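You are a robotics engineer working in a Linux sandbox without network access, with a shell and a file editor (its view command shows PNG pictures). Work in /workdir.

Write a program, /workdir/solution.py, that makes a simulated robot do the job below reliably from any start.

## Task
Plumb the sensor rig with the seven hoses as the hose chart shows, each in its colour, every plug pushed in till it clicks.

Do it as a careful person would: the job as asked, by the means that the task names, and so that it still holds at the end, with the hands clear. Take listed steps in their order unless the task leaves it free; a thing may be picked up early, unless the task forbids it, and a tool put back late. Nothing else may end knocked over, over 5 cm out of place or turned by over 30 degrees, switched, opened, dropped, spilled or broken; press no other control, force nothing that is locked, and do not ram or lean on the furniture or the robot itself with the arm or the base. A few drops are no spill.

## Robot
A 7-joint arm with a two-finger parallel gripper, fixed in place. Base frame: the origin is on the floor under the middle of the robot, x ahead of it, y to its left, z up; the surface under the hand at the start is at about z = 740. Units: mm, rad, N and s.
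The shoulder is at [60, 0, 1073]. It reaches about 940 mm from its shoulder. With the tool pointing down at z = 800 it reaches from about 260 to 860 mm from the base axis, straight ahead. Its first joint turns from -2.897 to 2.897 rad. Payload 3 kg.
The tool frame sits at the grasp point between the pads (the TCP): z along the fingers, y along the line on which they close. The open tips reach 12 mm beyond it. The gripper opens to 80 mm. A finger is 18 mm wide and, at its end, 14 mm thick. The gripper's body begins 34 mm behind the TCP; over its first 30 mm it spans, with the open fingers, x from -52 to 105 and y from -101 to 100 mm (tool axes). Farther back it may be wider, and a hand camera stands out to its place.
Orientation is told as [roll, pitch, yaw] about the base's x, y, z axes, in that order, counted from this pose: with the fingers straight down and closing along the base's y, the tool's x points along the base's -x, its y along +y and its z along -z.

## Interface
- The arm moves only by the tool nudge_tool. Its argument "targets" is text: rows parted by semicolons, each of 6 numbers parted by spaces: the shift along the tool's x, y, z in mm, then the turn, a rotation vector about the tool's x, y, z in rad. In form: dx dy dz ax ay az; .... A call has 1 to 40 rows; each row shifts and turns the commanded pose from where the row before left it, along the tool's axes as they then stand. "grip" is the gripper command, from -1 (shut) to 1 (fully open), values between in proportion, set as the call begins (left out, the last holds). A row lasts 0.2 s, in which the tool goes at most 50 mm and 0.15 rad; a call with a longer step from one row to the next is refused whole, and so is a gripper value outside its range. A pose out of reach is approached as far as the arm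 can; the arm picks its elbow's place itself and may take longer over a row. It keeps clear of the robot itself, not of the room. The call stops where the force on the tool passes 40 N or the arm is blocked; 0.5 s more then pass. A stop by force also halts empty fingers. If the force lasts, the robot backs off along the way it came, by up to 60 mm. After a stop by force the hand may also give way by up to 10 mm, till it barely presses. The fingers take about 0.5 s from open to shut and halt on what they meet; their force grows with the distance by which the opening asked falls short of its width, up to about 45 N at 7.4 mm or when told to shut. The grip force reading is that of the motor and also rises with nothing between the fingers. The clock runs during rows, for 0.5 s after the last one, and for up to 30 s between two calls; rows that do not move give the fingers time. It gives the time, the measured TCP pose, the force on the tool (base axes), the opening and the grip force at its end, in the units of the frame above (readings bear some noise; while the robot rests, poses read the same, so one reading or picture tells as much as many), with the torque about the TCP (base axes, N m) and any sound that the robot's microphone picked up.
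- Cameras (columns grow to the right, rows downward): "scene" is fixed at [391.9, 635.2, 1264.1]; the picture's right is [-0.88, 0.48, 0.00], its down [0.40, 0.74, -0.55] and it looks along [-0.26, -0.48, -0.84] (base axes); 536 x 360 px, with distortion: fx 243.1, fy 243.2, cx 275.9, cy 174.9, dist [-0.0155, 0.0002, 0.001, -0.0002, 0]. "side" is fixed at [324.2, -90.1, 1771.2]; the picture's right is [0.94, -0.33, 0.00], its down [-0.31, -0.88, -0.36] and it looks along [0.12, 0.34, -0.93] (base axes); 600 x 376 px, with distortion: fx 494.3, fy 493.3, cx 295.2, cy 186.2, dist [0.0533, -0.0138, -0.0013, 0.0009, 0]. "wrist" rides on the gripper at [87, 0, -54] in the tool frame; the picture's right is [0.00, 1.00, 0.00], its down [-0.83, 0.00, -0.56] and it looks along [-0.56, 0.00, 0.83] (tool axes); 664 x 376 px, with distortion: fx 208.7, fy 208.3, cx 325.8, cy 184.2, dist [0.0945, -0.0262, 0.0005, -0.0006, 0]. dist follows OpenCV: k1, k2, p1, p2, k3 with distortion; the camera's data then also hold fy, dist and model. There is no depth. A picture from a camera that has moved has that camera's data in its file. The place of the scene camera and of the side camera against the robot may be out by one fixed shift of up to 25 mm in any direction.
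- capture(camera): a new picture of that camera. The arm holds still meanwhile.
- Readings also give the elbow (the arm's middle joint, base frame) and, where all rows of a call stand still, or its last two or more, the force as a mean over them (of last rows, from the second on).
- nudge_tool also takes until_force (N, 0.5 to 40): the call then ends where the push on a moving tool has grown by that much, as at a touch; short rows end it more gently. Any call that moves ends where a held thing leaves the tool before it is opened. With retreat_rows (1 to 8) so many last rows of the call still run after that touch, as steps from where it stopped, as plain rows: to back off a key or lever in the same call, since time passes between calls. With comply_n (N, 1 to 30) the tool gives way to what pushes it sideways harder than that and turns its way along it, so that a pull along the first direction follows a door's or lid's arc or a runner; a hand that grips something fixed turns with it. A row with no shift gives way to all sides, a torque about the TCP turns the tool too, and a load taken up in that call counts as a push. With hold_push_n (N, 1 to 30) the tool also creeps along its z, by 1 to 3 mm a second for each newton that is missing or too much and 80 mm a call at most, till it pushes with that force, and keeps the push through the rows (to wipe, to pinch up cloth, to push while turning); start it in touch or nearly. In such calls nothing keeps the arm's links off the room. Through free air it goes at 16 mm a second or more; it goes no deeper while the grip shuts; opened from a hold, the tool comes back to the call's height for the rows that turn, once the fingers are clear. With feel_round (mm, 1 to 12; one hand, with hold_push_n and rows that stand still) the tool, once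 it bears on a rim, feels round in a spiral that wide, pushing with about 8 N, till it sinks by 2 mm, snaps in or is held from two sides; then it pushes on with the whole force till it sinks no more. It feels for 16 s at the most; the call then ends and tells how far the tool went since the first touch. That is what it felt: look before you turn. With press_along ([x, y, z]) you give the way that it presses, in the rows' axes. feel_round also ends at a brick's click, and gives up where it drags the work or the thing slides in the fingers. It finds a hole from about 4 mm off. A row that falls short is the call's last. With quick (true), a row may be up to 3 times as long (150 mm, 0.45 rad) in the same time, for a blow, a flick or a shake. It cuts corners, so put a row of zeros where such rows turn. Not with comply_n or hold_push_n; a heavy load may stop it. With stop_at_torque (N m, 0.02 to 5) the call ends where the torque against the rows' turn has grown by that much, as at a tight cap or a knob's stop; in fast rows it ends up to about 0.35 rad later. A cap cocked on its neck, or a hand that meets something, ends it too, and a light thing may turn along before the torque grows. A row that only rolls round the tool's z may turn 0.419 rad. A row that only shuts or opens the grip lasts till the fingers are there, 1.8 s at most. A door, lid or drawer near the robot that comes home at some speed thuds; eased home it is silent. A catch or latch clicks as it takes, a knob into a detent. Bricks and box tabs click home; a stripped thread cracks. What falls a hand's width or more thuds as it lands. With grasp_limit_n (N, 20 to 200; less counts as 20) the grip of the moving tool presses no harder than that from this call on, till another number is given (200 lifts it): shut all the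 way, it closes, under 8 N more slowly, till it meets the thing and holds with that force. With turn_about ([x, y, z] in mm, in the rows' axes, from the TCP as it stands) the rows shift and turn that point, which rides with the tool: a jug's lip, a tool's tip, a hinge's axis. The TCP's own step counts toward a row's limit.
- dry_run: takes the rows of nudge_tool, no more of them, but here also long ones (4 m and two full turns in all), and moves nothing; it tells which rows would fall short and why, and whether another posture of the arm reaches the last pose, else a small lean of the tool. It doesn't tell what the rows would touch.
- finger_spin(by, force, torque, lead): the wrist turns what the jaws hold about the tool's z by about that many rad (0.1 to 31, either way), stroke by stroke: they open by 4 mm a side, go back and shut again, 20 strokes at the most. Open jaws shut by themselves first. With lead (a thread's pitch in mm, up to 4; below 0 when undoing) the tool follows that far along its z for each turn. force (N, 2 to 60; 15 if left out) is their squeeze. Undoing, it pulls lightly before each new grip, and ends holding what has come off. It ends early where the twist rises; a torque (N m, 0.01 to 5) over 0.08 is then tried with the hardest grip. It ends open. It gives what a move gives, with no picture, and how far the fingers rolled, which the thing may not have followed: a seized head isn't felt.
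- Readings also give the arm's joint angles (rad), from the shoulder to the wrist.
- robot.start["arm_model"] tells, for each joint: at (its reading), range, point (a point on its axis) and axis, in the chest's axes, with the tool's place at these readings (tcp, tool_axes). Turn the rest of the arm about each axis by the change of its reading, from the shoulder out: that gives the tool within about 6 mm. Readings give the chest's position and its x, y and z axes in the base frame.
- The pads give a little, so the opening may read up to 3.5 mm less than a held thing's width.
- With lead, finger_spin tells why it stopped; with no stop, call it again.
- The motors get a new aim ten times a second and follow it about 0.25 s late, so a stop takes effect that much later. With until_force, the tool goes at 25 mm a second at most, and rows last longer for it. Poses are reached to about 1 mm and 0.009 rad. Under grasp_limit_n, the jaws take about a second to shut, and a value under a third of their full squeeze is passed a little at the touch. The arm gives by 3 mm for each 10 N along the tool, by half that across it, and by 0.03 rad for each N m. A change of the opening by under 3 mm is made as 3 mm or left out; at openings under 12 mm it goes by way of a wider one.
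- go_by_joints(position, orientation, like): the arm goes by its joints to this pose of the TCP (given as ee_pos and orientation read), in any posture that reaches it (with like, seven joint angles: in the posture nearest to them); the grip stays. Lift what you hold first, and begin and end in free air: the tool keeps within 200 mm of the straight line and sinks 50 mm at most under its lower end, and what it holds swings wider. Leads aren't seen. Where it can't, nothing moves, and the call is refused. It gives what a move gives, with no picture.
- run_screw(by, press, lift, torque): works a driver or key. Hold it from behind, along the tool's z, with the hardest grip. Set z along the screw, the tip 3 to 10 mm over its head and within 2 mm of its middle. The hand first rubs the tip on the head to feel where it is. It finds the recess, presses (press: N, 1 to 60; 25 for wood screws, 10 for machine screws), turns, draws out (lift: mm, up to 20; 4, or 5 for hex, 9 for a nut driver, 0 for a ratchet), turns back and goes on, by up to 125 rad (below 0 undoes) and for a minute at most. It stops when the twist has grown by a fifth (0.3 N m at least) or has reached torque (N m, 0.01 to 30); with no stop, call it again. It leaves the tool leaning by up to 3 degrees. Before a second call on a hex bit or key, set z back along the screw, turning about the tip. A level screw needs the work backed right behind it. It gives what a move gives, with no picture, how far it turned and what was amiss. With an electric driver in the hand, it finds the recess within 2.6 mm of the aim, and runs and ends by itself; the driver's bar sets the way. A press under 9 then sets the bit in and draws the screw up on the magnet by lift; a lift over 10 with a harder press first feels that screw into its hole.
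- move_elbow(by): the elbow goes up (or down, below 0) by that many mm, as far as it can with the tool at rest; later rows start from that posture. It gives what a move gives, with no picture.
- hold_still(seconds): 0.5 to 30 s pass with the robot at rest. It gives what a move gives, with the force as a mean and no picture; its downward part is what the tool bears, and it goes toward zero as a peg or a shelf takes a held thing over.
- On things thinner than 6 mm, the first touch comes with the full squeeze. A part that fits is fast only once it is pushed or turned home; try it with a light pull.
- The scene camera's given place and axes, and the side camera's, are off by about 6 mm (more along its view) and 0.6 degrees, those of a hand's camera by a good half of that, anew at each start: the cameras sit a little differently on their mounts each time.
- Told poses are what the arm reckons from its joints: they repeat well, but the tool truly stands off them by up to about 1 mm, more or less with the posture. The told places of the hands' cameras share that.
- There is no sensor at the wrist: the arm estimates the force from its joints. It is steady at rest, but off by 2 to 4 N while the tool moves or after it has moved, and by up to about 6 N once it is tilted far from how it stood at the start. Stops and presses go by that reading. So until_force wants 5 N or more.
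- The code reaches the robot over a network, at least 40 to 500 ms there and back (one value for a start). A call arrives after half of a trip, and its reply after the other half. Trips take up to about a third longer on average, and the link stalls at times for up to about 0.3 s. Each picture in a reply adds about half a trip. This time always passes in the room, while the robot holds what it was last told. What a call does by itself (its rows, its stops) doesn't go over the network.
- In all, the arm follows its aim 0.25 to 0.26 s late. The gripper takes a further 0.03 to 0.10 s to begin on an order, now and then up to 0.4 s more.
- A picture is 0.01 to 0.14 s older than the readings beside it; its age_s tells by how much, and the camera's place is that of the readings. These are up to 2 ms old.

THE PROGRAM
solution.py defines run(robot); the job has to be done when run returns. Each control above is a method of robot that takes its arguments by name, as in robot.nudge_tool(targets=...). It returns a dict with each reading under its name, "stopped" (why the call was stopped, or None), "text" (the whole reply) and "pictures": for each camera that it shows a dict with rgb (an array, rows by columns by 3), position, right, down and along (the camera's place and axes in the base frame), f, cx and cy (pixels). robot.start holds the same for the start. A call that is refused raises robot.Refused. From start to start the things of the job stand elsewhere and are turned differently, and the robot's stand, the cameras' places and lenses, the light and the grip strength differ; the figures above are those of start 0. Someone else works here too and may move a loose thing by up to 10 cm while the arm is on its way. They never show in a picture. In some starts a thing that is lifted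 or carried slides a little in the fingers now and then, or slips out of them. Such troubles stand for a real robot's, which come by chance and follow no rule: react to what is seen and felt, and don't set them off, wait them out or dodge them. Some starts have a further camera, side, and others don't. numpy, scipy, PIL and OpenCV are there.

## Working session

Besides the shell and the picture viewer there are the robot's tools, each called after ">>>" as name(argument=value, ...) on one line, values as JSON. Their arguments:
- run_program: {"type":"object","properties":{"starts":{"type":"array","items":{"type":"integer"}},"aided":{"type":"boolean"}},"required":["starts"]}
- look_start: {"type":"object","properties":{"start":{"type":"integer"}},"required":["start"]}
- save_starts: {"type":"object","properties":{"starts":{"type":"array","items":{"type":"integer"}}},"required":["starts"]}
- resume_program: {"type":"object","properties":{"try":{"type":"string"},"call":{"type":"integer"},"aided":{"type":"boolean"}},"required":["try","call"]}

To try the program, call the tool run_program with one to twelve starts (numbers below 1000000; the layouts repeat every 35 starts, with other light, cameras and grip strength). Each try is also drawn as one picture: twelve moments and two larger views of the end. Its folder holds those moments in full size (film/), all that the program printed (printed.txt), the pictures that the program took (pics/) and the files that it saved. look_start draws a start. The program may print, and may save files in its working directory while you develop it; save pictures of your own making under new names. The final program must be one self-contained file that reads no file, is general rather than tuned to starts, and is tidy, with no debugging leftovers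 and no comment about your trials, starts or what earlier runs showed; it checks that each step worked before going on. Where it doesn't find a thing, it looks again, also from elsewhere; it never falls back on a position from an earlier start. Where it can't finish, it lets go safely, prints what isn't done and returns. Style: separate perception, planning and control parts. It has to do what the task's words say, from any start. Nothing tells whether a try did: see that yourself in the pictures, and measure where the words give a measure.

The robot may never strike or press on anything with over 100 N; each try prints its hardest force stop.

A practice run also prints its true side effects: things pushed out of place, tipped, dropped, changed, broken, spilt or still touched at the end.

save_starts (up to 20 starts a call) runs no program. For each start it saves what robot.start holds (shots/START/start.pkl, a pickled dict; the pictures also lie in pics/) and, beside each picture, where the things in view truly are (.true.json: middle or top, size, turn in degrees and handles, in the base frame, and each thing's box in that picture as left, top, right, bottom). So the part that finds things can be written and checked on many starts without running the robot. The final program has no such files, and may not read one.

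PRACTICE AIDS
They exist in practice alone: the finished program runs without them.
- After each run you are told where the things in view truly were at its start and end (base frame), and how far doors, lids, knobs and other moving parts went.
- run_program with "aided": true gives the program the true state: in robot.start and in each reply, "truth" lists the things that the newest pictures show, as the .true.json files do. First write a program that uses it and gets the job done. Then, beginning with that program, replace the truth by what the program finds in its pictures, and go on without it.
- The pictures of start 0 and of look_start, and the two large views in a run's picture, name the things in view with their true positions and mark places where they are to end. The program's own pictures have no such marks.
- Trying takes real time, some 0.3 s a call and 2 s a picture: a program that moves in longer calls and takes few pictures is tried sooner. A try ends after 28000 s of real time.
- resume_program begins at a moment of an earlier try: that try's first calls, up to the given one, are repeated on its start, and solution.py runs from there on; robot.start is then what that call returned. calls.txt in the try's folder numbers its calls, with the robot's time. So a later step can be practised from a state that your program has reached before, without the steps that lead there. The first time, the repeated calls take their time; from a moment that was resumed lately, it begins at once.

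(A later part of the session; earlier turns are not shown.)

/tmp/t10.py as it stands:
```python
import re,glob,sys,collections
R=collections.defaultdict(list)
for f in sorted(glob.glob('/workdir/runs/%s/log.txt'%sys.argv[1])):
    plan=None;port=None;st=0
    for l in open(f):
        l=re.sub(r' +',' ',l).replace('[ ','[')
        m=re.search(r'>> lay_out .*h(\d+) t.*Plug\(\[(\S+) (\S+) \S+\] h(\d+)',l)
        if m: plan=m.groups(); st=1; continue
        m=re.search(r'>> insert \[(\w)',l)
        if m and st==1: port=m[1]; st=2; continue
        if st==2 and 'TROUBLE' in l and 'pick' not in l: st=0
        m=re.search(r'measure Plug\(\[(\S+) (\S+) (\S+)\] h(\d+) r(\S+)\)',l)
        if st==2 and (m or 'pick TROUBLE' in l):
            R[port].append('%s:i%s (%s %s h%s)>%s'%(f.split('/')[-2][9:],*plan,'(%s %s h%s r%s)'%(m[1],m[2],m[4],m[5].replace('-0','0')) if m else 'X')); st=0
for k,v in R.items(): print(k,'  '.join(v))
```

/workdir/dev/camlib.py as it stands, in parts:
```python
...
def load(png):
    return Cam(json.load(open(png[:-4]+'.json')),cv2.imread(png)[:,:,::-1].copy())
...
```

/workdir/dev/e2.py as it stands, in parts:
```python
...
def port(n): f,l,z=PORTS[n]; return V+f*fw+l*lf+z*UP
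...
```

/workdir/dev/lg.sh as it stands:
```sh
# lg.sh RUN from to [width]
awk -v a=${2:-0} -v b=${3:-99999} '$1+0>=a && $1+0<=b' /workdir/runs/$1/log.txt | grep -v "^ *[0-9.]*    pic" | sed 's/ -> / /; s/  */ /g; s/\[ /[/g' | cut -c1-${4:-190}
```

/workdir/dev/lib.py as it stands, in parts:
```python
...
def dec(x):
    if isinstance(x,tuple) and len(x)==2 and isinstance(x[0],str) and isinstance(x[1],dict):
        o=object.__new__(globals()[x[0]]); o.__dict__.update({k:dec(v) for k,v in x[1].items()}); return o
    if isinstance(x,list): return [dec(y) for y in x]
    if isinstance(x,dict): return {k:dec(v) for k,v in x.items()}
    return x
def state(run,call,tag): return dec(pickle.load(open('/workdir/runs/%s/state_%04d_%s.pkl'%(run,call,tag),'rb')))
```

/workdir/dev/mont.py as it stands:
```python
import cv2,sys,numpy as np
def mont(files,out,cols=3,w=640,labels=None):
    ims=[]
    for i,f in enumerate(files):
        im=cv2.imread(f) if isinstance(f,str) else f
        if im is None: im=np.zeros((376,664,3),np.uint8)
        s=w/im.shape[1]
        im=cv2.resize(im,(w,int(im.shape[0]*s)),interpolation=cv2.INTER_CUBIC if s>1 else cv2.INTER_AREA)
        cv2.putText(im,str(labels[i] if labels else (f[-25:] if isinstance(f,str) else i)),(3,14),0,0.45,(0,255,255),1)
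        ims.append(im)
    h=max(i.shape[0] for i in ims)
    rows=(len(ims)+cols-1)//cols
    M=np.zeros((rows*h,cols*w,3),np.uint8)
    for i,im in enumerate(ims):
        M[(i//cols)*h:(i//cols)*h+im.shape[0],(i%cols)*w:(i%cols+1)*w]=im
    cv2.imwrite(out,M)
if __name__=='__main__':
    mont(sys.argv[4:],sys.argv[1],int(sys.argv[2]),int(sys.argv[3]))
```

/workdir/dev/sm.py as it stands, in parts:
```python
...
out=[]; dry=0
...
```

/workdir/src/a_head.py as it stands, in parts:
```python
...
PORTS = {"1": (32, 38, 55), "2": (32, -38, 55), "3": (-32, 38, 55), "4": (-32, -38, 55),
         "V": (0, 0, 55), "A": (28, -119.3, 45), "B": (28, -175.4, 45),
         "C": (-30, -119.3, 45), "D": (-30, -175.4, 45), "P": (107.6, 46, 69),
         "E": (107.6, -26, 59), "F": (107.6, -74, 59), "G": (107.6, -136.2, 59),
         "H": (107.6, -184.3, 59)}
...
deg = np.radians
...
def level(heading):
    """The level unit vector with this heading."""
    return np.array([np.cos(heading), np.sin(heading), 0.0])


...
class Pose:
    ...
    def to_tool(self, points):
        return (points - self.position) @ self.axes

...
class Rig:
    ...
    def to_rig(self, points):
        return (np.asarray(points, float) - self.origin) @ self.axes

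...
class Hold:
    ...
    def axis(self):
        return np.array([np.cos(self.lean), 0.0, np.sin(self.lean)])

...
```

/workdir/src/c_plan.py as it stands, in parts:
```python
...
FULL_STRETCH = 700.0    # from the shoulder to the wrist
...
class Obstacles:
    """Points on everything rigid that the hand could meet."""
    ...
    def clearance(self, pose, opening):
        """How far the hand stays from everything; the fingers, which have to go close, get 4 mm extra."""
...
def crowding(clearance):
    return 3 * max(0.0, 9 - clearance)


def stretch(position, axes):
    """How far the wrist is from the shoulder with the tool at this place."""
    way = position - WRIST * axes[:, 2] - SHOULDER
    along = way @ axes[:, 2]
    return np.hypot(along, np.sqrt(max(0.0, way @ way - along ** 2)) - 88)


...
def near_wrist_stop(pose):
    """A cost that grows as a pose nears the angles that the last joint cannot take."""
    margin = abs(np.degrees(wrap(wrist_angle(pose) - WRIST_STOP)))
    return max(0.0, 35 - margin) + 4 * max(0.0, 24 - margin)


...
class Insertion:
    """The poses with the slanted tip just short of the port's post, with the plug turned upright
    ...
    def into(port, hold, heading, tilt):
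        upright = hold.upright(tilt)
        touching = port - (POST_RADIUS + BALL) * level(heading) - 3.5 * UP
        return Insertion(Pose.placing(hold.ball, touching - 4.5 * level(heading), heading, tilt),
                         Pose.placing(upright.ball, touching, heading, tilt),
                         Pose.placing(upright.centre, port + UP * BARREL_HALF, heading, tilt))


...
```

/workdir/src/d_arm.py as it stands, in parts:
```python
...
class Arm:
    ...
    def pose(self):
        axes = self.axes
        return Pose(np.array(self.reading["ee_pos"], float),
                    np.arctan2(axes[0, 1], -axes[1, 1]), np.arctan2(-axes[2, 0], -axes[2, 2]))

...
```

```bash
cd /workdir; for r in 53 28 30 43 25; do python3 dev/sm.py 030_start$r | grep -v "^   [0-9]* #.*11\.[0-9] *$\|insert TROUBLE" | cut -c1-150 | grep -B1 -A1 "TROUBLE\|NO\|030_\|unplug\|stopped" | grep -v "^--"; done
```

```text
030_start53
77 [30 -305 14] h87 p-2.2 p1.0 >G h140 t20 #58 |s1.3/0.47 k19 ut5 f0.8 1.4 OK6
491 [53 -356 13] h287
   494 #289 Pose([55 -352 60] h287 t-45) F [-0.2, -0.6, 0.5] 26.6 stopped in row 5: the arm was blocked (forearm on something outsid
   494 caught Pose([55 -352 60] h287 t-45) F [-0.2 -0.6 0.5]
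   494 pick TROUBLE something lies over the plug Pose([55 -352 60] h287 t-45)
526 [52 -356 16] h287 p-0.5 >4 h130 t20 #321 |s-0.6/0.64 k67 u f0.1 2.6 OK5
938 [66 178 15] h262 p-0.4 >3 h290 t20 #568 |s-0.7/0.66 k108 u f-0.1 1.5 OK9
1025 [-192 230 11] h119 p0.0 >D h270 t20 #622 |s-1.1/0.42 k116 u f-0.1 -0.3 1.9 NO7 NO1
   1100 seat TROUBLE the plug did not click home Pose([-30 -187 102] h270 t23)
   1383 #898 Pose([-28 29 77] h290 t20) F [3.5, 5.3, -13.4] 12.0
   1389 caught Pose([-27 27 95] h291 t20) F [-5.1 -2.5 0.7]
   1389 unplug TROUBLE the plug in port 3 did not come out Pose([-27 27 95] h291 t20)
1440 [-118 -133 9] h203 r-6 p-2.4 p-1.0
030_start28
75 [-61 -312 16] h93 p-1.2 >G h139 t20 #54 |s-0.5/0.38 k18 ut1 f-0.0 2.2 OK7
342 [25 -261 16] h283 r-10(13) p-2.3 p1.1 >V h119 t20 #212 |s7.1/0.25 k45 ut36 ffailed -
   386 seat TROUBLE the port's hole was not found Pose([-1 5 105] h120 t20)
   386 plan_set_down Plug([-35 -351 14] h229 r0)
687 [-120 193 15] h275 p-0.7 >C h119 t20 #418 |s-1.3/0.62 k81 ut2 f-0.2 1.5 OK6
772 [-30 -288 19] h219 r-21(25) p-2.5 p0.7 >2 h359 t20 #469 |s0.8/0.58 k90 ut13 f0.9 2.0 NO10 t12
   831 #496 Pose([44 -37 81] h359 t19) F [6.2, 2.7, 10.9] 11.9 NO10 t15
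   845 #507 Pose([46 -38 78] h359 t19) F [3.4, -0.1, 14.3] 11.9 ~t3 OK1
882 [-48 199 15] h275 p-2.2 p0.2 >1 h319 t20 #544 |s-0.5/0.66 k99 ut5 f-0.0 1.6 OK9
972 [-87 232 17] h100(6) p-2.3 p-0.3 >B h259 t20 #596 |s0.5/0.58 k108 ut6 f0.4 1.9 NO10 t5
   1033 #624 Pose([25 -185 70] h259 t20) F [1.6, 1.5, 12.9] 11.9 ~t6 NO10 t9
   1053 #639 Pose([24 -189 65] h259 t20) F [0.3, 11.1, 13.5] 11.6 ~t4 NO10 t5
   1081 seat TROUBLE the plug did not click home Pose([21 -176 91] h259 t20)
   1083 #665 Pose([20 -175 106] h259 t19) F [2.2, -3.9, -20.2] 11.6 stopped in row 4: the force on the tool changed by as much as was
   1083 caught Pose([20 -175 106] h259 t19) F [2.2 -3.9 -20.2]
   1091 #668 Pose([27 -185 121] h259 t20) F [-0.4, -1.7, 1.9] 11.6 thud |s-5.0/0.45 p0.62 k111 ut22
   1105 seat TROUBLE there is no room beside the port Pose([30 -155 107] h260 t20)
   1105 plan_set_down Plug([-76 230 14] h119 r0)
030_start30
74 [61 -311 14] h85 p0.4 >G h141 t20 #54 |s0.1/0.38 k18 ut4 f-0.5 1.6 OK7
313 [119 -403 15] h269 r-6 p0.6 >V h121 t20 #191 |s1.3/0.36 k42 ut1 f0.4 2.1 OK5
392 [55 202 14] h263 p-1.4 >A h81 t20 #239 |s-1.3/0.66 k50 u f-0.1 2.6 NO10
   464 #268 Pose([30 -109 67] h81 t20) F [1.4, 4.9, 12.7] 11.9 ~ OK10
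   873 sweep_clear [-7.4 -24.9 0. ]
   876 #521 Pose([-155 173 28] h115 t-45) F [3.1, -1.6, 6.3] 0.0 stopped in row 1: the force on the tool passed its limit at 40 N (t
   878 pick TROUBLE the grasp missed the barrel Pose([-155 173 28] h115 t-45)
910 [-151 177 11] h123(7) p-1.3 >B h251 t20 #555 |s-2.3/0.58 k98 ut2 f-1.0 2.3 OK10
1298 [105 227 18] h136 r19(27)
   1309 pick TROUBLE the grasp missed the barrel Pose([112 223 35] h145 t-64)
1341 [113 211 19] h131 r-26(21) p-1.9 >E h221 t20 #810 |s-2.7/0.29 k144 ut3 f-0.8 1.8 OK7
030_start43
78 [89 -286 14] h100 p-1.6 >G h141 t20 #55 |s-0.8/0.36 k18 ut4 f0.5 2.0 OK6
1178 [115 156 18] h149(27)
   1178 pick TROUBLE the plug is no longer where it was Pose([122 154 62] h141 t15)
1210 [115 156 17] h151(27)
   1210 pick TROUBLE the plug is no longer where it was Pose([122 153 61] h143 t15)
1240 [116 156 17] h147(27)
   1240 pick TROUBLE the plug is no longer where it was Pose([122 154 61] h142 t15)
   1270 #764 Pose([104 38 90] h241 t20) F [6.2, 5.8, -10.2] 12.1
   1273 #767 Pose([106 38 105] h241 t20) F [-1.9, 2.7, 0.9] 12.0 pop
   1273 unplug None >P h241 t20 #773 |s0.4/0.37 k144 ut9 f2.1 1.1 OK9
1348 [116 190 17] h130 p-0.5 >E h221 t20 #822 |s0.0/0.34 k152 ut1 f-0.1 2.2 OK5
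030_start25
84 [8 -284 16] h84 p-1.1 >G h135 t20 #54 |s-0.7/0.36 k18 ut1 f-0.2 2.1 OK8
448 [12 191 15] h268 p-1.1 >A h85 t15 #245 |s-0.9/0.61 k50 u
   507 seat TROUBLE there is no room beside the port Pose([25 -152 93] h86 t15) |s0.2/0.69 p0.55 k53 u f0.3 1.2 OK6
573 [11 -366 15] h253 p-0.8 >4 h125 t20 #310 |s-0.3/0.64 k61 u f0.0 2.5 OK3 (dry1)
1346 [85 188 18] h159 r-9(27)
   1346 pick TROUBLE the plug is no longer where it was Pose([94 182 61] h139 t-15)
1383 [85 187 18] h154(27)
   1383 pick TROUBLE the plug is no longer where it was Pose([94 182 61] h139 t-15)
1420 [85 188 18] h158(27)
   1420 pick TROUBLE the plug is no longer where it was Pose([93 183 61] h139 t-15)
   1454 #779 Pose([103 39 90] h235 t20) F [1.0, -3.1, -16.6] 12.0
   1457 #781 Pose([104 38 100] h235 t20) F [-0.4, 0.1, -0.2] 12.0 pop
   1457 unplug None >P h235 t20 #788 |s-0.3/0.23 k143 ut3 f1.6 2.8 OK4
1534 [107 210 17] h125 p0.2 >E h225 t20 #831 |s-0.6/0.31 k151 ut1 f-0.6 1.1 OK6
```

```bash
cd /workdir; cat > dev/lean.py <<'E'
import re,glob,sys,numpy as np
N=r'\[ *(\S+) +(\S+) +([^\s\]]+) *\]'
for pat in sys.argv[1:]:
  D=[]
  for f in sorted(glob.glob('/workdir/runs/%s/log.txt'%pat)):
    cur=None
    for l in open(f):
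        m=re.search(r'>> insert \[(\w).*\] h(\d+)',l)
        if m: cur={'run':f.split('/')[-2][9:],'port':m[1]}; D.append(cur)
        if cur is None: continue
        for k in ('turn_upright','find_hole','push'):
            m=re.search(r' %s (\S+).*ball '%k+N+r'(?: true '+N+' hand '+N+r' tilt (\d+))? F '+N,l)
            if m and k not in cur:
                cur[k]=[float(x) if x else np.nan for x in m.groups()[1:]]
                if k=='push': cur['ok']=m[1]=='True'; cur['n']=l.count('@')
  D=[d for d in D if 'push' in d]
  print(pat,len(D),'first push ok',sum(d['ok'] for d in D))
  for p in 'GFHVA4C21B3DPE':
    E=[d for d in D if d['port']==p]
    def st(k,i,j=None):
        v=np.array([d[k][i]-(d[k][j] if j is not None else 0) for d in E if k in d]); v=v[np.isfinite(v)&(abs(v)<25)]
        return '%5.1f±%.1f'%(v.mean(),v.std()) if len(v) else '    -    '
    print(p,len(E),'ok',sum(d['ok'] for d in E),'n%.1f'%np.mean([d['n'] for d in E]),'| turn c-b',st('turn_upright',3,0),'tilt',st('turn_upright',9),'| hole cx',st('find_hole',3),'cy',st('find_hole',4),'tilt',st('find_hole',9),'| end F',st('push',10),st('push',11),st('push',12))
E
python3 dev/lean.py '026_*' '030_*'
```

```text
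026_* 175 first push ok 153
G 13 ok 13 n7.1 | turn c-b   0.2±0.6 tilt   1.5±1.2 | hole cx  -0.0±0.7 cy   0.9±0.7 tilt   1.8±1.6 | end F  -1.3±2.4   0.8±1.4  19.4±1.6
F 12 ok 10 n7.2 | turn c-b  -0.6±0.8 tilt   3.2±2.0 | hole cx  -0.9±1.0 cy   1.1±0.6 tilt   3.7±2.6 | end F  -0.5±3.9   2.4±1.2  18.7±1.5
H 13 ok 12 n6.9 | turn c-b  -0.0±0.6 tilt   1.2±0.7 | hole cx  -0.8±1.5 cy   0.3±1.7 tilt   1.6±0.8 | end F  -0.2±2.3   1.6±2.7  19.8±2.5
V 12 ok 11 n6.5 | turn c-b  -0.3±0.8 tilt   2.3±1.5 | hole cx  -0.8±0.6 cy   0.1±1.0 tilt   2.4±2.0 | end F   0.9±2.3   1.7±1.9  19.8±2.5
A 12 ok 11 n6.8 | turn c-b     -     tilt     -     | hole cx     -     cy     -     tilt     -     | end F   0.9±1.8   3.1±1.6  20.1±1.5
4 12 ok 10 n6.6 | turn c-b     -     tilt     -     | hole cx     -     cy     -     tilt     -     | end F   1.9±2.5   2.8±1.5  18.1±3.6
C 12 ok 12 n6.2 | turn c-b  -0.1±0.8 tilt   2.4±1.6 | hole cx   0.0±0.7 cy   0.3±0.9 tilt   2.8±1.2 | end F  -0.4±2.2   2.5±1.0  19.3±2.1
2 12 ok 9 n7.5 | turn c-b   0.2±1.5 tilt   4.3±3.4 | hole cx  -0.1±2.1 cy   0.1±0.9 tilt   3.8±2.4 | end F  -0.5±1.9   2.2±2.2  20.5±3.0
1 13 ok 13 n6.1 | turn c-b  -0.1±0.5 tilt   2.0±1.6 | hole cx   0.1±0.8 cy  -0.2±1.3 tilt   1.8±1.2 | end F  -0.5±1.5  -2.9±1.8  20.1±2.3
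B 13 ok 9 n7.6 | turn c-b  -0.6±1.5 tilt   2.8±3.1 | hole cx  -1.1±1.8 cy  -0.6±1.2 tilt   3.7±3.3 | end F   0.6±1.8  -4.5±2.4  19.5±3.1
3 16 ok 16 n5.1 | turn c-b     -     tilt     -     | hole cx     -     cy     -     tilt     -     | end F  -0.5±1.8  -2.1±2.9  18.4±2.3
D 11 ok 10 n6.2 | turn c-b     -     tilt     -     | hole cx     -     cy     -     tilt     -     | end F   0.0±2.3  -0.9±3.4  18.0±5.6
P 13 ok 9 n6.9 | turn c-b  -0.5±1.1 tilt   3.3±2.2 | hole cx  -0.4±1.7 cy  -0.1±1.3 tilt   4.1±2.9 | end F   0.2±2.2  -2.3±2.7  17.2±3.3
E 11 ok 8 n7.3 | turn c-b   0.1±1.2 tilt   3.4±3.1 | hole cx   0.2±1.5 cy   0.2±0.6 tilt   3.8±2.9 | end F  -1.0±2.1  -3.9±1.6  19.7±2.2
030_* 173 first push ok 166
G 12 ok 12 n7.4 | turn c-b   0.3±0.7 tilt   3.5±1.7 | hole cx   0.6±0.7 cy   0.5±0.9 tilt   2.6±1.2 | end F  -1.0±1.8   1.7±1.6  20.4±1.3
F 12 ok 12 n6.2 | turn c-b   0.1±0.7 tilt   4.1±2.2 | hole cx   0.6±0.8 cy   0.6±0.8 tilt   2.8±2.3 | end F   1.0±2.0   1.5±1.7  19.2±2.0
H 14 ok 13 n7.6 | turn c-b   0.3±0.8 tilt   3.1±2.6 | hole cx   0.6±1.2 cy   0.6±1.1 tilt   2.7±1.8 | end F  -1.6±1.8  -0.0±1.5  20.8±1.6
V 12 ok 12 n5.9 | turn c-b   0.3±1.0 tilt   4.0±2.0 | hole cx   0.1±1.1 cy  -0.4±0.5 tilt   2.3±1.3 | end F  -1.0±2.5   1.6±1.1  19.5±2.7
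A 12 ok 11 n6.2 | turn c-b     -     tilt     -     | hole cx     -     cy     -     tilt     -     | end F  -0.2±2.4   1.1±1.7  19.6±2.3
4 12 ok 12 n5.1 | turn c-b     -     tilt     -     | hole cx     -     cy     -     tilt     -     | end F   1.1±2.2   0.8±1.6  19.2±3.1
C 12 ok 12 n5.9 | turn c-b   0.4±0.5 tilt   3.1±1.9 | hole cx   0.8±0.8 cy  -0.4±0.8 tilt   1.9±1.3 | end F   0.3±2.2   1.5±1.3  19.5±2.5
2 12 ok 10 n6.8 | turn c-b   0.4±0.8 tilt   4.8±3.3 | hole cx   0.7±1.0 cy  -0.0±0.9 tilt   3.3±2.8 | end F  -1.1±2.9   0.7±1.3  19.4±2.9
1 12 ok 12 n7.0 | turn c-b   0.3±0.6 tilt   2.9±2.0 | hole cx   0.4±0.9 cy   0.6±0.9 tilt   1.7±0.8 | end F  -0.2±3.0  -0.9±1.4  20.2±2.2
B 13 ok 12 n6.9 | turn c-b  -1.0±2.7 tilt   3.4±2.3 | hole cx  -0.3±1.1 cy  -0.2±1.0 tilt   2.6±1.3 | end F  -0.4±2.9  -1.4±1.8  19.0±2.4
3 13 ok 13 n6.3 | turn c-b     -     tilt     -     | hole cx     -     cy     -     tilt     -     | end F  -1.1±2.5  -0.5±1.7  19.5±1.9
D 13 ok 11 n6.2 | turn c-b     -     tilt     -     | hole cx     -     cy     -     tilt     -     | end F  -1.3±2.5  -2.0±2.0  17.7±5.9
P 13 ok 13 n5.8 | turn c-b   0.8±0.7 tilt   3.5±2.4 | hole cx   1.4±1.1 cy   0.5±1.1 tilt   2.5±1.9 | end F  -0.2±2.5  -2.2±1.4  19.4±2.3
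E 11 ok 11 n6.5 | turn c-b   0.5±0.9 tilt   4.2±3.1 | hole cx   0.8±1.2 cy   0.2±1.1 tilt   2.7±2.3 | end F  -0.5±1.9  -1.0±2.0  19.2±2.2
```

```bash
cd /workdir; sh dev/lg.sh 030_start53 1020 1105 330 | grep -v "elbow\|dry no" | cut -c1-250; echo; sh dev/lg.sh 030_start28 1000 1106 330 | grep -v "elbow\|dry no" | cut -c1-250;  sh dev/lg.sh 030_start28 340 390 330 | grep -v "elbow\|dry no" | cut -c1-250
```

```text
1024.8 measure Plug([-192 230 11] h119 r0) side 0.63 pic 112
1033.5 held slide 0.0 y 1.1 score 0.48 pic 113 
1033.5 pick Plug([-192 230 11] h119 r0)
1033.5 >> carry [Pose([-30 -159 68] h270 t20) [412.8 296.6 793.9]] call 619 q [0.7 0.4 0.2 2.6 1. 0.8 0.2] skew 0.08
1050.7 >> insert [D Ins(Pose([-30 -159 68] h270 t20))] call 622 q [0.6 0.2 -0.4 2.1 0.4 1.2 -2.4] skew 0.40
1055.5 sight slide -1.1 y -1.3 score 0.42 port 0.88 [-1.1 0.4 0. ] pic 116
1064.7 turn_upright None Hold([-6.2 -1.3 10.8] 72) ball [-12.2 0. 6. ] F [-2.1 -0.5 -0.8] 
1077.5 find_hole None -0.1 -0.3 1.9 ball [-0.9 2.1 0.8] F [-1.1 -0.1 1.1] 
1086.4 push False ball [1.4 1.8 -7.4] F [-0.8 -0.9 0.3] 12@28 18@27 20@26 22@26 22@27 25@26 0@20
1088.9 push False ball [1.9 1.5 -14.3] F [-0.3 1.1 0.8] 1@13
1099.9 seat TROUBLE the plug did not click home Pose([-30 -187 102] h270 t23)
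1099.9 insert TROUBLE the plug did not click home Pose([-30 -187 102] h270 t23)
1099.9 plug_next TROUBLE the plug did not click home Pose([-30 -187 102] h270 t23)

1002.1 sight slide 0.5 y -0.2 score 0.58 port 0.89 [-0.4 -0.1 0. ] pic 108
1011.4 turn_upright None Hold([-5.7 -0.2 12.4] 72) ball [-9. -0.5 7.6] true [-8. -0.5 25.1] hand [-5. -0.2 14.1] tilt 6 F [-1.3 0.2 0.1] 
1020.0 find_hole None 0.4 1.9 ball [-0.7 -0.5 0.4] true [0. -0.5 18.1] hand [-5.3 -0.2 14. ] tilt 3 F [-2. -0.3 2.2] 
1032.4 push False ball [1. -0.7 -4.1] true [0.9 -1. 14.1] hand [-5.3 0.1 13.5] tilt 5 F [-3.4 -3.9 29.5] 12@28 18@27 20@27 23@27 24@27 26@26 27@25 24@26 24@26 30@25
1033.4 #624 Pose([25 -185 70] h259 t20) F [1.6, 1.5, 12.9] 11.9 
1039.2 swing None ball [1.2 -1. -4.4] true [0.9 -1. 14.1] hand [-5.6 -0.2 13.3] tilt 6 F [-11.2 -0.7 15.6] 
1051.6 push False ball [5. -1.1 -8.6] true [1.7 -1.5 14.1] hand [-9.8 0.2 10.4] tilt 9 F [-11.6 0.1 27.9] 29@24 26@24 27@24 26@24 26@24 25@23 27@22 25@22 23@22 28@20
1052.7 #639 Pose([24 -189 65] h259 t20) F [0.3, 11.1, 13.5] 11.6 
1058.5 swing None ball [2.2 -1.8 -8.9] true [-1.9 -1.8 14.1] hand [-10.4 -0.2 10.3] tilt 4 F [7.5 7.4 8.9] 
1070.9 push False ball [0.7 -0.8 -11.2] true [-2.7 -1.3 13.1] hand [-10.3 0.3 8.9] tilt 5 F [8.2 -0.8 28.5] 22@20 22@20 24@20 24@20 26@20 25@19 26@18 25@19 27@19 28@18
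1071.9 #654 Pose([25 -185 63] h258 t20) F [9.9, -6.8, 12.6] 11.6 
1072.7 #655 Pose([25 -185 63] h258 t20) F [12.9, -5.9, 5.2] 11.6 
1073.5 #656 Pose([25 -185 63] h258 t20) F [14.4, -6.0, 1.4] 11.6 
1074.4 #657 Pose([25 -185 63] h258 t19) F [17.1, -5.6, -5.7] 11.6 
1075.2 #658 Pose([23 -184 63] h258 t19) F [14.0, -7.4, -10.9] 11.6 
1076.0 #659 Pose([21 -183 63] h258 t19) F [9.6, -9.2, -16.1] 11.6 
1076.8 #660 Pose([20 -182 66] h258 t19) F [8.2, -10.3, -17.1] 11.6 
1077.6 #661 Pose([20 -182 69] h258 t19) F [7.4, -9.4, -17.2] 11.6 
1078.5 #662 Pose([20 -181 71] h258 t19) F [5.9, -9.3, -17.1] 11.6 
1079.3 #663 Pose([20 -181 74] h258 t19) F [6.4, -7.1, -17.7] 11.6 
1081.1 #664 Pose([21 -176 91] h259 t20) F [1.6, -5.0, -20.5] 11.6 
1081.1 seat TROUBLE the plug did not click home Pose([21 -176 91] h259 t20)
1082.6 #665 Pose([20 -175 106] h259 t19) F [2.2, -3.9, -20.2] 11.6 stopped in row 4: the force on the tool changed by as much as was asked; the commanded pose now lies on the ro
1082.6 caught Pose([20 -175 106] h259 t19) F [2.2 -3.9 -20.2]
1088.0 #666 Pose([19 -175 222] h259 t20) F [-2.5, 0.9, -25.1] 11.6 
1091.0 #668 Pose([27 -185 121] h259 t20) F [-0.4, -1.7, 1.9] 11.6 thud 
1093.0 sight slide -5.0 y -0.8 score 0.45 port 0.62 [0.4 -3.2 0. ] pic 111
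1103.4 turn_upright failed ball [-27.1 0.3 19.4] true [-30. -0.5 37.1] hand [-10.1 -0.1 10.4] tilt 22 F [7.7 4.1 -2.3]
1105.2 seat TROUBLE there is no room beside the port Pose([30 -155 107] h260 t20)
1105.2 insert TROUBLE there is no room beside the port Pose([30 -155 107] h260 t20)
1105.2 plug_next TROUBLE there is no room beside the port Pose([30 -155 107] h260 t20)
1105.2 plan_set_down Plug([-76 230 14] h119 r0)
1105.2 >> carry [Pose([-76 231 25] h119 t-40) [477.7 310. 794.9]] call 679 q [0.4 0.5 -0.1 2.1 0.6 0.8 -2.3] skew 0.19
 341.7 measure Plug([25 -261 16] h283 r-10) true d [-0.1 -0.1 -0.6] rise 13 side 1.47 pic 40
 349.2 held slide -2.3 y -0.8 score 0.50 pic 41 hand [-2.4 0.6 11.1] lean 29
 352.6 held slide 1.1 y -0.9 score 0.50 pic 42 hand [2.2 0.1 11.7] lean 34
 352.6 pick Plug([25 -261 16] h283 r-10)
 352.6 >> carry [Pose([11 -19 75] h119 t20) [679.7 190.3 798.9]] call 210 q [0.1 0.7 0. 2. -0.8 0.5 -1.3] skew 0.14
 366.6 >> insert [V Ins(Pose([11 -19 75] h119 t20))] call 212 q [0.3 -0.1 0.3 2.4 -0.5 0.6 1.3] skew 0.35
 371.4 sight slide 7.1 y -0.5 score 0.25 port 0.90 [-0.6 -0.3 0. ] pic 45
 378.8 turn_upright None Hold([-2.6 -0.5 18.9] 73) ball [-12.1 -0.6 5.8] true [-3.8 -1. 30.1] hand [2.5 -0. 11.9] tilt 36 F [-0.7 -2.5 -1.3] 
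 383.7 find_hole failed - ball [-4.6 -0.5 -3.6] true [3.5 -0.5 21.1] hand [2.1 -0.5 11.6] tilt 36 F [-0.7 -1.9 1. ]
 385.5 seat TROUBLE the port's hole was not found Pose([-1 5 105] h120 t20)
 385.5 insert TROUBLE the port's hole was not found Pose([-1 5 105] h120 t20)
 385.5 plug_next TROUBLE the port's hole was not found Pose([-1 5 105] h120 t20)
 385.5 plan_set_down Plug([-35 -351 14] h229 r0)
 385.5 >> carry [Pose([-29 -343 31] h229 t-40) [679.7 190.3 798.9]] call 226 q [0.4 0.2 0.2 2.5 -1. 0.4 1.8] skew 0.34
```

```bash
cd /workdir; ls /tmp/*.py | tr '\n' ' '; cp /tmp/t10.py dev/drift.py; python3 dev/drift.py '030_*'; cat > /tmp/t22.py <<'E'
exec(open('/workdir/dev/lib.py').read())
for run in sorted(glob.glob('/workdir/runs/030_*')):
    run=run.split('/')[-1]
    for f in sorted(glob.glob('/workdir/runs/%s/state_*_lay_out.pkl'%run)):
        s=dec(pickle.load(open(f,'rb'))); st=s['st']
        if st['hose']!=sys.argv[1]: continue
        r=st['rig']; loose=[p for v in st['lying'].values() for p in v]
        ob=Obstacles(r,st['seated'],loose,st['mats']); out=[]
        for h in range(0,360,10):
            best=None
            for t in (10,15,20,25,30):
                ins=Insertion.into(r.port(sys.argv[2]),st['holding'],deg(h)+r.yaw,deg(t))
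                c=min(ob.clearance(ins.at_post,12.)+2,ob.clearance(ins.home,22.))
                if c>1 and stretch(ins.home.position,ins.home.axes)<FULL_STRETCH-8:
                    k=1.2*abs(t-21)+crowding(c)+near_wrist_stop(ins.home)
                    if best is None or k<best[0]: best=(k,t,c,near_wrist_stop(ins.home))
            if best: out.append('%d:%.0f%s'%(h,best[0],'w' if best[3]>0 else ''))
        print(run[9:],'yaw%.0f'%np.degrees(r.yaw),' '.join(out)); break
E
python3 /tmp/t22.py PE P
```

```text
/tmp/e.py /tmp/e1.py /tmp/e2.py /tmp/e30.py /tmp/e31.py /tmp/e9.py /tmp/go.py /tmp/go1.py /tmp/only.py /tmp/p.py /tmp/t1.py /tmp/t10.py /tmp/t11.py /tmp/t12.py /tmp/t13.py /tmp/t14.py /tmp/t15.py /tmp/t16.py /tmp/t17.py /tmp/t2.py /tmp/t20.py /tmp/t21.py /tmp/t3.py /tmp/t4.py /tmp/t5.py /tmp/t6.py /tmp/t7.py /tmp/t8.py /tmp/t9.py G 23:i143 (162 -349 h284)>(195 -371 h297 r0)  24:i134 (-28 -309 h232)>(7 -343 h240 r0)  25:i135 (33 -343 h250)>(75 -377 h260 r0)  27:i136 (113 -356 h271)>(137 -364 h285 r0)  28:i139 (-44 -296 h226)>(25 -341 h217 r-39)  30:i141 (81 -355 h263)>(107 -373 h278 r0)  31:i136 (-24 -312 h233)>(20 -343 h240 r0)  34:i141 (21 -338 h247)>(57 -375 h247 r0)  43:i141 (132 -355 h276)>(151 -358 h291 r0)  46:i138 (86 -355 h264)>(130 -383 h281 r0)  53:i140 (56 -350 h256)>(96 -373 h273 r0)  55:i139 (49 -348 h255)>(78 -375 h261 r0)
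H 23:i123 (162 -397 h284)>(173 -419 h298 r36)  24:i74 (-19 -364 h235)>(-25 -390 h248 r0)  25:i135 (2 -377 h241)>(62 -412 h257 r0)  27:i136 (102 -404 h268)>(127 -424 h278 r0)  28:i349 (-52 -336 h223)>(25 -261 h283 r-10)  30:i161 (47 -396 h254)>(119 -403 h269 r-6)  31:i124 (55 -398 h256)>(109 -141 h295 r-14)  34:i131 (-68 -316 h217)>(24 -318 h212 r0)  43:i71 (97 -404 h267)>(88 -416 h286 r0)  46:i68 (74 -402 h261)>(69 -414 h280 r0)  53:i160 (23 -387 h247)>(65 -397 h248 r0)  55:i139 (17 -385 h246)>(44 -404 h249 r0)
A 23:i123 (104 -326 h290)>(101 -345 h267 r0)  24:i84 (-37 -330 h253)>(-46 -350 h235 r0)  27:i126 (68 -336 h280)>(74 -337 h254 r0)  28:i129 (-46 -327 h250)>(4 -277 h208 r-26)  30:i81 (47 -338 h275)>(34 -366 h259 r0)  31:i124 (141 -308 h301)>(151 -328 h285 r-14)  34:i81 (8 -338 h265)>(-13 -364 h248 r0)  43:i131 (75 -334 h282)>(64 -296 h236 r-21)  46:i128 (52 -338 h276)>(43 -336 h245 r-11)  53:i130 (22 -339 h268)>(53 -356 h287 r0)  55:i129 (26 -339 h270)>(52 -355 h288 r0)
C 23:i113 (36 -329 h287)>(35 -341 h265 r0)  24:i114 (-38 -339 h268)>(-31 -335 h246 r-17)  25:i115 (-2 -338 h277)>(1 -342 h256 r-15)  27:i116 (32 -330 h286)>(33 -341 h266 r0)  28:i119 (-48 -339 h265)>(-30 -288 h219 r-21)  30:i121 (23 -333 h284)>(22 -336 h264 r-13)  31:i134 (-3 -338 h277)>(6 -264 h232 r-7)  34:i121 (-4 -338 h277)>(-6 -336 h252 r-14)  43:i121 (5 -336 h279)>(10 -334 h254 r0)  46:i118 (28 -331 h285)>(26 -339 h262 r0)  53:i120 (9 -336 h280)>(12 -338 h256 r-12)  55:i119 (3 -337 h279)>(3 -340 h254 r-11)
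1 23:i323 (-104 211 h128)>(-108 219 h105 r0)  24:i324 (-81 227 h121)>(-89 231 h99 r0)  25:i325 (-82 226 h121)>(-86 231 h100 r0)  27:i276 (-83 226 h121)>(-84 251 h106 r0)  28:i319 (-83 226 h121)>(-87 232 h100 r0)  30:i321 (-74 231 h119)>(-135 188 h115 r0)  34:i271 (-17 253 h103)>(-13 277 h91 r0)  43:i321 (-79 228 h120)>(-83 235 h98 r-13)  46:i318 (-107 208 h129)>(-115 224 h110 r0)  53:i320 (-82 226 h121)>(-90 237 h101 r0)  55:i279 (-66 235 h117)>(-67 263 h102 r0)
3 23:i283 (-140 230 h119)>(-135 246 h102 r0)  24:i284 (-81 252 h103)>(-60 249 h69 r-19)  25:i285 (-83 252 h103)>(-79 264 h81 r0)  27:i286 (-83 252 h103)>(-78 262 h88 r-14)  28:i279 (-81 252 h103)>(-75 268 h86 r0)  30:i281 (-74 254 h101)>(-70 267 h79 r-7)  31:i264 (43 245 h70)>X  34:i271 (-47 258 h94)>(-40 270 h76 r0)  34:i272 (-39 258 h92)>(-116 217 h34 r0)  43:i291 (-133 234 h117)>(-130 246 h99 r0)  46:i288 (-143 228 h120)>(-143 246 h101 r-10)  53:i290 (-136 232 h118)>(-192 230 h119 r0)  55:i279 (-76 254 h102)>(-72 268 h81 r0)
P 23:i233 (0 238 h119)>(92 172 h155 r0)  24:i304 (-5 235 h121)>(-18 251 h138 r-13)  25:i235 (3 240 h118)>(85 188 h159 r-9)  25:i235 (114 266 h88)>(107 210 h125 r0)  27:i226 (3 239 h118)>(99 175 h154 r-15)  28:i229 (15 246 h115)>(98 178 h156 r-34)  30:i221 (1 239 h119)>(93 181 h149 r0)  34:i302 (2 239 h119)>(-6 248 h136 r-6)  43:i221 (-3 236 h120)>(115 156 h149 r0)  43:i241 (107 266 h90)>(116 190 h130 r0)  46:i228 (-4 236 h120)>(97 175 h156 r-22)  53:i300 (3 240 h118)>(-8 259 h130 r0)  55:i229 (-1 237 h120)>(78 192 h152 r-12)
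B 31:i134 (178 -336 h313)>(178 -366 h299 r-30)
23 yaw37 0:31 30:59w 40:109w 110:23w 120:5 130:1 140:1 150:1 160:1 170:1 180:1 190:1 200:1 210:1 220:1 230:5 240:18 250:21
24 yaw-4 0:28 10:33w 20:12w 30:55w 40:108w 100:93w 110:3 120:1 130:1 140:1 150:1 160:1 170:1 180:1 190:1 200:1 210:1 220:1 230:7 240:19 250:30 300:32 310:21
25 yaw5 0:33w 20:35w 30:88w 40:143w 100:33w 110:1 120:1 130:1 140:1 150:1 160:1 170:1 180:1 190:1 200:1 210:1 220:1 230:5 240:17 250:21 300:32 310:22
27 yaw44 0:31 30:74w 40:126w 110:20w 120:5 130:1 140:1 150:1 160:1 170:1 180:1 190:1 200:1 210:1 220:1 230:5 240:18 250:21
28 yaw41 0:31 110:20w 120:7 130:1 140:1 150:1 160:1 170:1 180:1 190:1 200:1 210:1 220:1 230:5 240:18 250:21
30 yaw49 0:33w 20:38w 30:92w 40:146w 90:31w 100:30w 110:1 120:1 130:1 140:1 150:1 160:1 170:1 180:1 190:1 200:1 210:1 220:1 230:5 240:17 250:21 300:32 310:22
31 yaw27 0:31 110:57w 120:17w 130:1 140:1 150:1 160:1 170:1 180:1 190:1 200:1 210:1 220:1 230:5 240:18 250:21
34 yaw58 0:39w 10:31w 20:69w 30:123w 40:115w 80:46w 90:31 100:1 110:1 120:1 130:1 140:1 150:1 160:1 170:1 180:1 190:1 200:1 210:1 220:1 230:5 240:18 250:21 290:35 300:13 310:22
43 yaw39 0:31 20:11w 30:48w 40:104w 90:36w 100:33w 110:1 120:1 130:1 140:1 150:1 160:1 170:1 180:1 190:1 200:1 210:1 220:1 230:5 240:18 250:21 300:32 310:22
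46 yaw42 0:31 110:17 120:7 130:1 140:1 150:1 160:1 170:1 180:1 190:1 200:1 210:1 220:1 230:5 240:18 250:21
53 yaw50 0:31 10:4w 20:14w 30:63w 40:117w 80:89w 90:35w 100:3w 110:1 120:1 130:1 140:1 150:1 160:1 170:1 180:1 190:1 200:1 210:1 220:1 230:5 240:17 250:21 290:35 300:13 310:22
55 yaw51 0:32w 20:34w 30:89w 40:142w 90:31w 100:30w 110:1 120:1 130:1 140:1 150:1 160:1 170:1 180:1 190:1 200:1 210:1 220:1 230:5 240:17 250:21 300:32 310:22
```

```bash
cd /workdir; cat > /tmp/t23.py <<'E'
exec(open('/workdir/dev/lib.py').read())
def why(ob,pose,opening,r):
    ob.clearance(pose,opening); near=pose.to_tool(ob.points); out=[]
    for i,pl in enumerate(ob._planes[opening]):
        g=(near@pl[:,:3].T+pl[:,3]).max(axis=1); k=g.argmin(); out.append((g[k]+4*(i<2),i,r.to_rig(ob.points[k]).round()))
    o=min(out,key=lambda x:x[0]); return '%.0f p%d %s'%o
for run in ('030_start23','030_start43'):
    for f in sorted(glob.glob('/workdir/runs/%s/state_*_lay_out.pkl'%run)):
        s=dec(pickle.load(open(f,'rb'))); st=s['st']
        if st['hose']!='PE': continue
        r=st['rig']; loose=[p for v in st['lying'].values() for p in v]
        ob=Obstacles(r,st['seated'],loose,st['mats'])
        for h in (250,270,290,300,310,320,330):
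            print(run,h,' | '.join('t%d '%t+why(ob,Insertion.into(r.port('P'),st['holding'],deg(h)+r.yaw,deg(t)).home,22.,r) for t in (10,15,20,25)))
        break
E
python3 /tmp/t23.py; for r in 23 27 28 46 55; do python3 dev/sm.py 030_start$r | tail -3 | cut -c1-120; done; cat /tmp/go1.py | head -40
```

```text
030_start23 250 t10 4 p2 [209.  15. 135.] | t15 4 p2 [209.  15. 135.] | t20 6 p2 [203.   0. 120.] | t25 6 p2 [203.   0. 120.]
030_start23 270 t10 -1 p2 [209.  30. 135.] | t15 -1 p2 [209.  30. 135.] | t20 -1 p2 [203.  15. 120.] | t25 -3 p2 [203.  15. 120.]
030_start23 290 t10 -5 p2 [209.  45. 135.] | t15 -7 p2 [209.  45. 135.] | t20 -7 p2 [214.  30. 150.] | t25 -8 p2 [209.  30. 135.]
030_start23 300 t10 -3 p2 [214.  60. 150.] | t15 -7 p2 [209.  60. 135.] | t20 -8 p2 [209.  60. 135.] | t25 -10 p2 [214.  45. 150.]
030_start23 310 t10 0 p2 [214.  75. 150.] | t15 -3 p2 [209.  75. 135.] | t20 -7 p2 [219.  60. 165.] | t25 -10 p2 [214.  60. 150.]
030_start23 320 t10 -4 p4 [209. -15. 135.] | t15 -4 p4 [209. -15. 135.] | t20 -8 p4 [203. -30. 120.] | t25 -8 p2 [219.  75. 165.]
030_start23 330 t10 -8 p4 [209.   0. 135.] | t15 -5 p4 [209. -15. 135.] | t20 -7 p4 [203. -15. 120.] | t25 -4 p5 [203. -15. 120.]
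030_start43 250 t10 4 p2 [209.  15. 135.] | t15 4 p2 [209.  15. 135.] | t20 6 p2 [203.  -0. 120.] | t25 6 p2 [203.  -0. 120.]
030_start43 270 t10 -1 p2 [209.  15. 135.] | t15 -1 p2 [209.  15. 135.] | t20 -1 p2 [203.  15. 120.] | t25 -3 p2 [203.  15. 120.]
030_start43 290 t10 -5 p2 [209.  45. 135.] | t15 -7 p2 [209.  45. 135.] | t20 -7 p2 [214.  30. 150.] | t25 -8 p2 [209.  30. 135.]
030_start43 300 t10 3 p2 [225.  45. 180.] | t15 -3 p2 [219.  45. 165.] | t20 -6 p2 [214.  45. 150.] | t25 -10 p2 [214.  45. 150.]
030_start43 310 t10 6 p4 [203. -30. 120.] | t15 2 p4 [203. -30. 120.] | t20 -2 p2 [230.  45. 195.] | t25 -10 p2 [225.  45. 180.]
030_start43 320 t10 -4 p4 [209. -15. 135.] | t15 -4 p4 [209. -15. 135.] | t20 -8 p4 [203. -30. 120.] | t25 -8 p4 [198. -30. 105.]
030_start43 330 t10 -8 p4 [209.  -0. 135.] | t15 -5 p4 [209. -15. 135.] | t20 -7 p4 [203. -15. 120.] | t25 -4 p5 [203. -15. 120.]
1139 [92 172 18] h155(26) p0.9
   1146 plan_set_down Plug([97 226 14] h93 r0)
1185 [100 226 16] h133(27) p-3.8 p3.1 p-1.0 >E h223 t20 #744 |s-0.3/0.40 k137 ut11 f2.2 1.9 OK9
1366 [99 175 19] h154 r-15(27) p-1.9
   1375 plan_set_down Plug([87 225 14] h96 r0)
1418 [90 229 20] h134 r-26(22) p-3.0 p-1.0 >E h196 t20 #765 |s-2.4/0.43 k135 ut3 f-2.3 1.8 OK7
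1478 [98 178 13] h156 r-34(27) p-2.5 p0.9
   1490 plan_set_down Plug([74 263 15] h99 r0)
1533 [77 257 20] h125 r-14(15) p-3.1 p-2.0 p-2.1 >E h199 t20 #947 |s-2.0/0.45 k162 ut4 f-0.8 2.5 OK5
1372 [97 175 13] h156 r-22(27) p-2.3 p-3.8 p-0.8
   1390 plan_set_down Plug([45 236 14] h108 r0)
1435 [47 238 19] h138 r-20(17) p-3.2 p-0.1 >E h198 t20 #750 |s-0.6/0.40 k135 ut1 f-0.6 1.4 OK7
1025 [-72 268 17] h81 p-2.8 p-0.9 >D h269 t20 #591 |s-0.7/0.63 k107 u f-0.3 2.3 OK6
1112 [-143 -262 16] h79 p-1.2 >P h229 t20 #641 |s-0.5/0.27 k115 ut3 f0.2 2.3 OK5
1199 [78 192 20] h152 r-12(27) p-1.3 >E h199 t20 #685 |s-1.9/0.38 k123 ut7 f2.9 1.9 OK9
def go(p,args):
    name,ins=args; arm=p.arm; facing=(ins.home.heading,ins.home.tilt)
    arm.raise_elbow()
    port,camera=p.sight(name,facing)
    B=_S['B']; a=level(facing[0]); l=level(facing[0]+np.pi/2); out=[]
    def st(tag=''):
        t=_truth(arm.pose.position); c=np.array(t['centre'])
        out.append(' '.join(map(str,(tag,'tcp',((arm.pose.position-port)@B),'c',((c-port)@B),'hand',arm.pose.to_tool(c)[[0,2]],'t',t['tilt'],'F',(arm.force@B).round()))))
    pose=Pose.placing(p.holding.ball,port-14*a-3*UP,*facing)
    arm.move(pose.shifted(UP*14),speed=40); arm.feel(pose,speed=10); st('down')
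    for i in range(9):
        arm.shift(a*1+UP*0.12,a*1+UP*0.12,rest=2); st()
    arm.shift(-a*1.5,-a*1.5,rest=2); st('back')
    arm.shift(*[UP*3]*4); arm.aim=arm.pose.position; p0=arm.pose
    for x in (6,8,10,11,12,13,14,16,18,20,22,24):
        q=p0.shifted(a*x); arm.move(arm.pose.at_height(q.position[2]),q,speed=25); arm.move(q); arm.feel(q.shifted(UP*-14),speed=5,force=6); st('dab')
    L('\n'+'\n'.join(out))
```

```bash
cd /workdir; cat > dev/drift2.py <<'E'
exec(open('/workdir/dev/lib.py').read())
import re
def rows(pats):
  R=[]
  for pat in pats:
    for d in sorted(glob.glob('/workdir/runs/'+pat)):
        run=d.split('/')[-1]; st=0
        for l in open(d+'/log.txt'):
            l=re.sub(r' +',' ',l).replace('[ ','[')
            m=re.search(r'>> plug_next .* call (\d+)',l)
            if m: c0=int(m[1])
            m=re.search(r'>> lay_out .*h(\d+) t.*Plug\(\[(\S+) (\S+) \S+\] h(\d+).*call (\d+)',l)
            if m:
                i,x,y,h=map(float,m.groups()[:4]); s=state(run,int(m[5]),'lay_out')['st']; s0=state(run,c0,'plug_next')['st']; t=s['taken']
                tw=[p for v in s0['lying'].values() for p in v if 25<np.linalg.norm(p.centre-t.centre)<45 and p.axis@t.axis>.9]
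                side=np.sign(np.cross(t.axis,tw[0].centre-t.centre)[2]) if tw else 0; st=1 if side else 0; continue
            m=re.search(r'>> insert \[(\w)',l)
            if m and st==1: port=m[1]; st=2; continue
            if st==2 and 'TROUBLE' in l: st=0
            m=re.search(r'measure Plug\(\[(\S+) (\S+) (\S+)\] h(\d+) r(\S+)\)(?:.*rise (\d+))?',l)
            if st==2 and m:
                P=np.array(PORTS[port][:2]); q=np.array([float(m[1]),float(m[2])])-P; u=level(deg(h))[:2]; v=level(deg(h+90))[:2]
                R.append((port,side,(i-h)%360-180,(float(m[4])-h+180)%360-180,q@u-220,q@v,float(m[6]) if m[6] else -float(m[5]),run)); st=0
  return R
if __name__=='__main__':
  R=rows(sys.argv[1:])
  for side in (1,-1):
    print('twin on','left' if side>0 else 'right')
    for lo in range(-120,130,20):
        E=[r for r in R if r[1]==side and lo<=r[2]<lo+20]
        if E: A=np.array([r[2:7] for r in E]); print('  off',lo,len(E),''.join(sorted(r[0] for r in E)),'| off,dh,out,left,rise mean',A.mean(0).round(),'sd',A.std(0).round()[1:])
E
python3 dev/drift2.py '026_*' '030_*'
```

```text
twin on left
  off -40 1 1 | off,dh,out,left,rise mean [-25. -15.  22. -10.   0.] sd [0. 0. 0. 0.]
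  off -20 17 111133333333333AA | off,dh,out,left,rise mean [ -9. -17.  18.  -9.   2.] sd [ 7.  6. 28.  6.]
  off 0 25 1111111111333333AAABCCCCC | off,dh,out,left,rise mean [ 10. -21.  12.  -4.   9.] sd [4. 7. 6. 5.]
  off 20 22 11111111AAAACCCCCCCCCD | off,dh,out,left,rise mean [ 25. -27.  -8.   8.  11.] sd [10. 23. 16.  7.]
  off 40 10 AACCCCCCCC | off,dh,out,left,rise mean [ 51. -44. -66.  27.  24.] sd [2. 9. 9. 3.]
  off 60 9 AAAAAAACC | off,dh,out,left,rise mean [ 67. -40. -77.  44.  21.] sd [3. 7. 3. 4.]
  off 80 1 G | off,dh,out,left,rise mean [  98.  -33. -107.   49.   17.] sd [0. 0. 0. 0.]
twin on right
  off -100 5 PPPPP | off,dh,out,left,rise mean [-88.  28. -94. -59.  23.] sd [2. 8. 6. 3.]
  off -80 8 PPPPPPPP | off,dh,out,left,rise mean [-71.  35. -99. -51.  27.] sd [ 4. 14.  5.  1.]
  off -60 8 HHHHHHHP | off,dh,out,left,rise mean [ -51.   55. -113.    2.   21.] sd [18. 22. 17.  5.]
  off -20 3 HHP | off,dh,out,left,rise mean [-11.  19.  14.  -3.   7.] sd [0. 2. 4. 1.]
  off 0 6 HHPPPP | off,dh,out,left,rise mean [ 8. 14. 21.  3.  5.] sd [3. 5. 4. 3.]
  off 20 6 AAGHHH | off,dh,out,left,rise mean [33. 14. 27. 19.  1.] sd [2. 5. 6. 1.]
  off 40 9 AGGGGGHHP | off,dh,out,left,rise mean [ 51.  16. -16.  28.  10.] sd [ 9. 87. 15. 28.]
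  off 60 14 AAGGGGGGGGGGHH | off,dh,out,left,rise mean [72.  5. 11. 51.  1.] sd [10.  9. 12.  3.]
  off 80 10 GGGGGGGHHH | off,dh,out,left,rise mean [90.  1. -8. 62.  8.] sd [10. 16. 14.  8.]
  off 100 1 H | off,dh,out,left,rise mean [106.  -1. -24.  41.   0.] sd [0. 0. 0. 0.]
```

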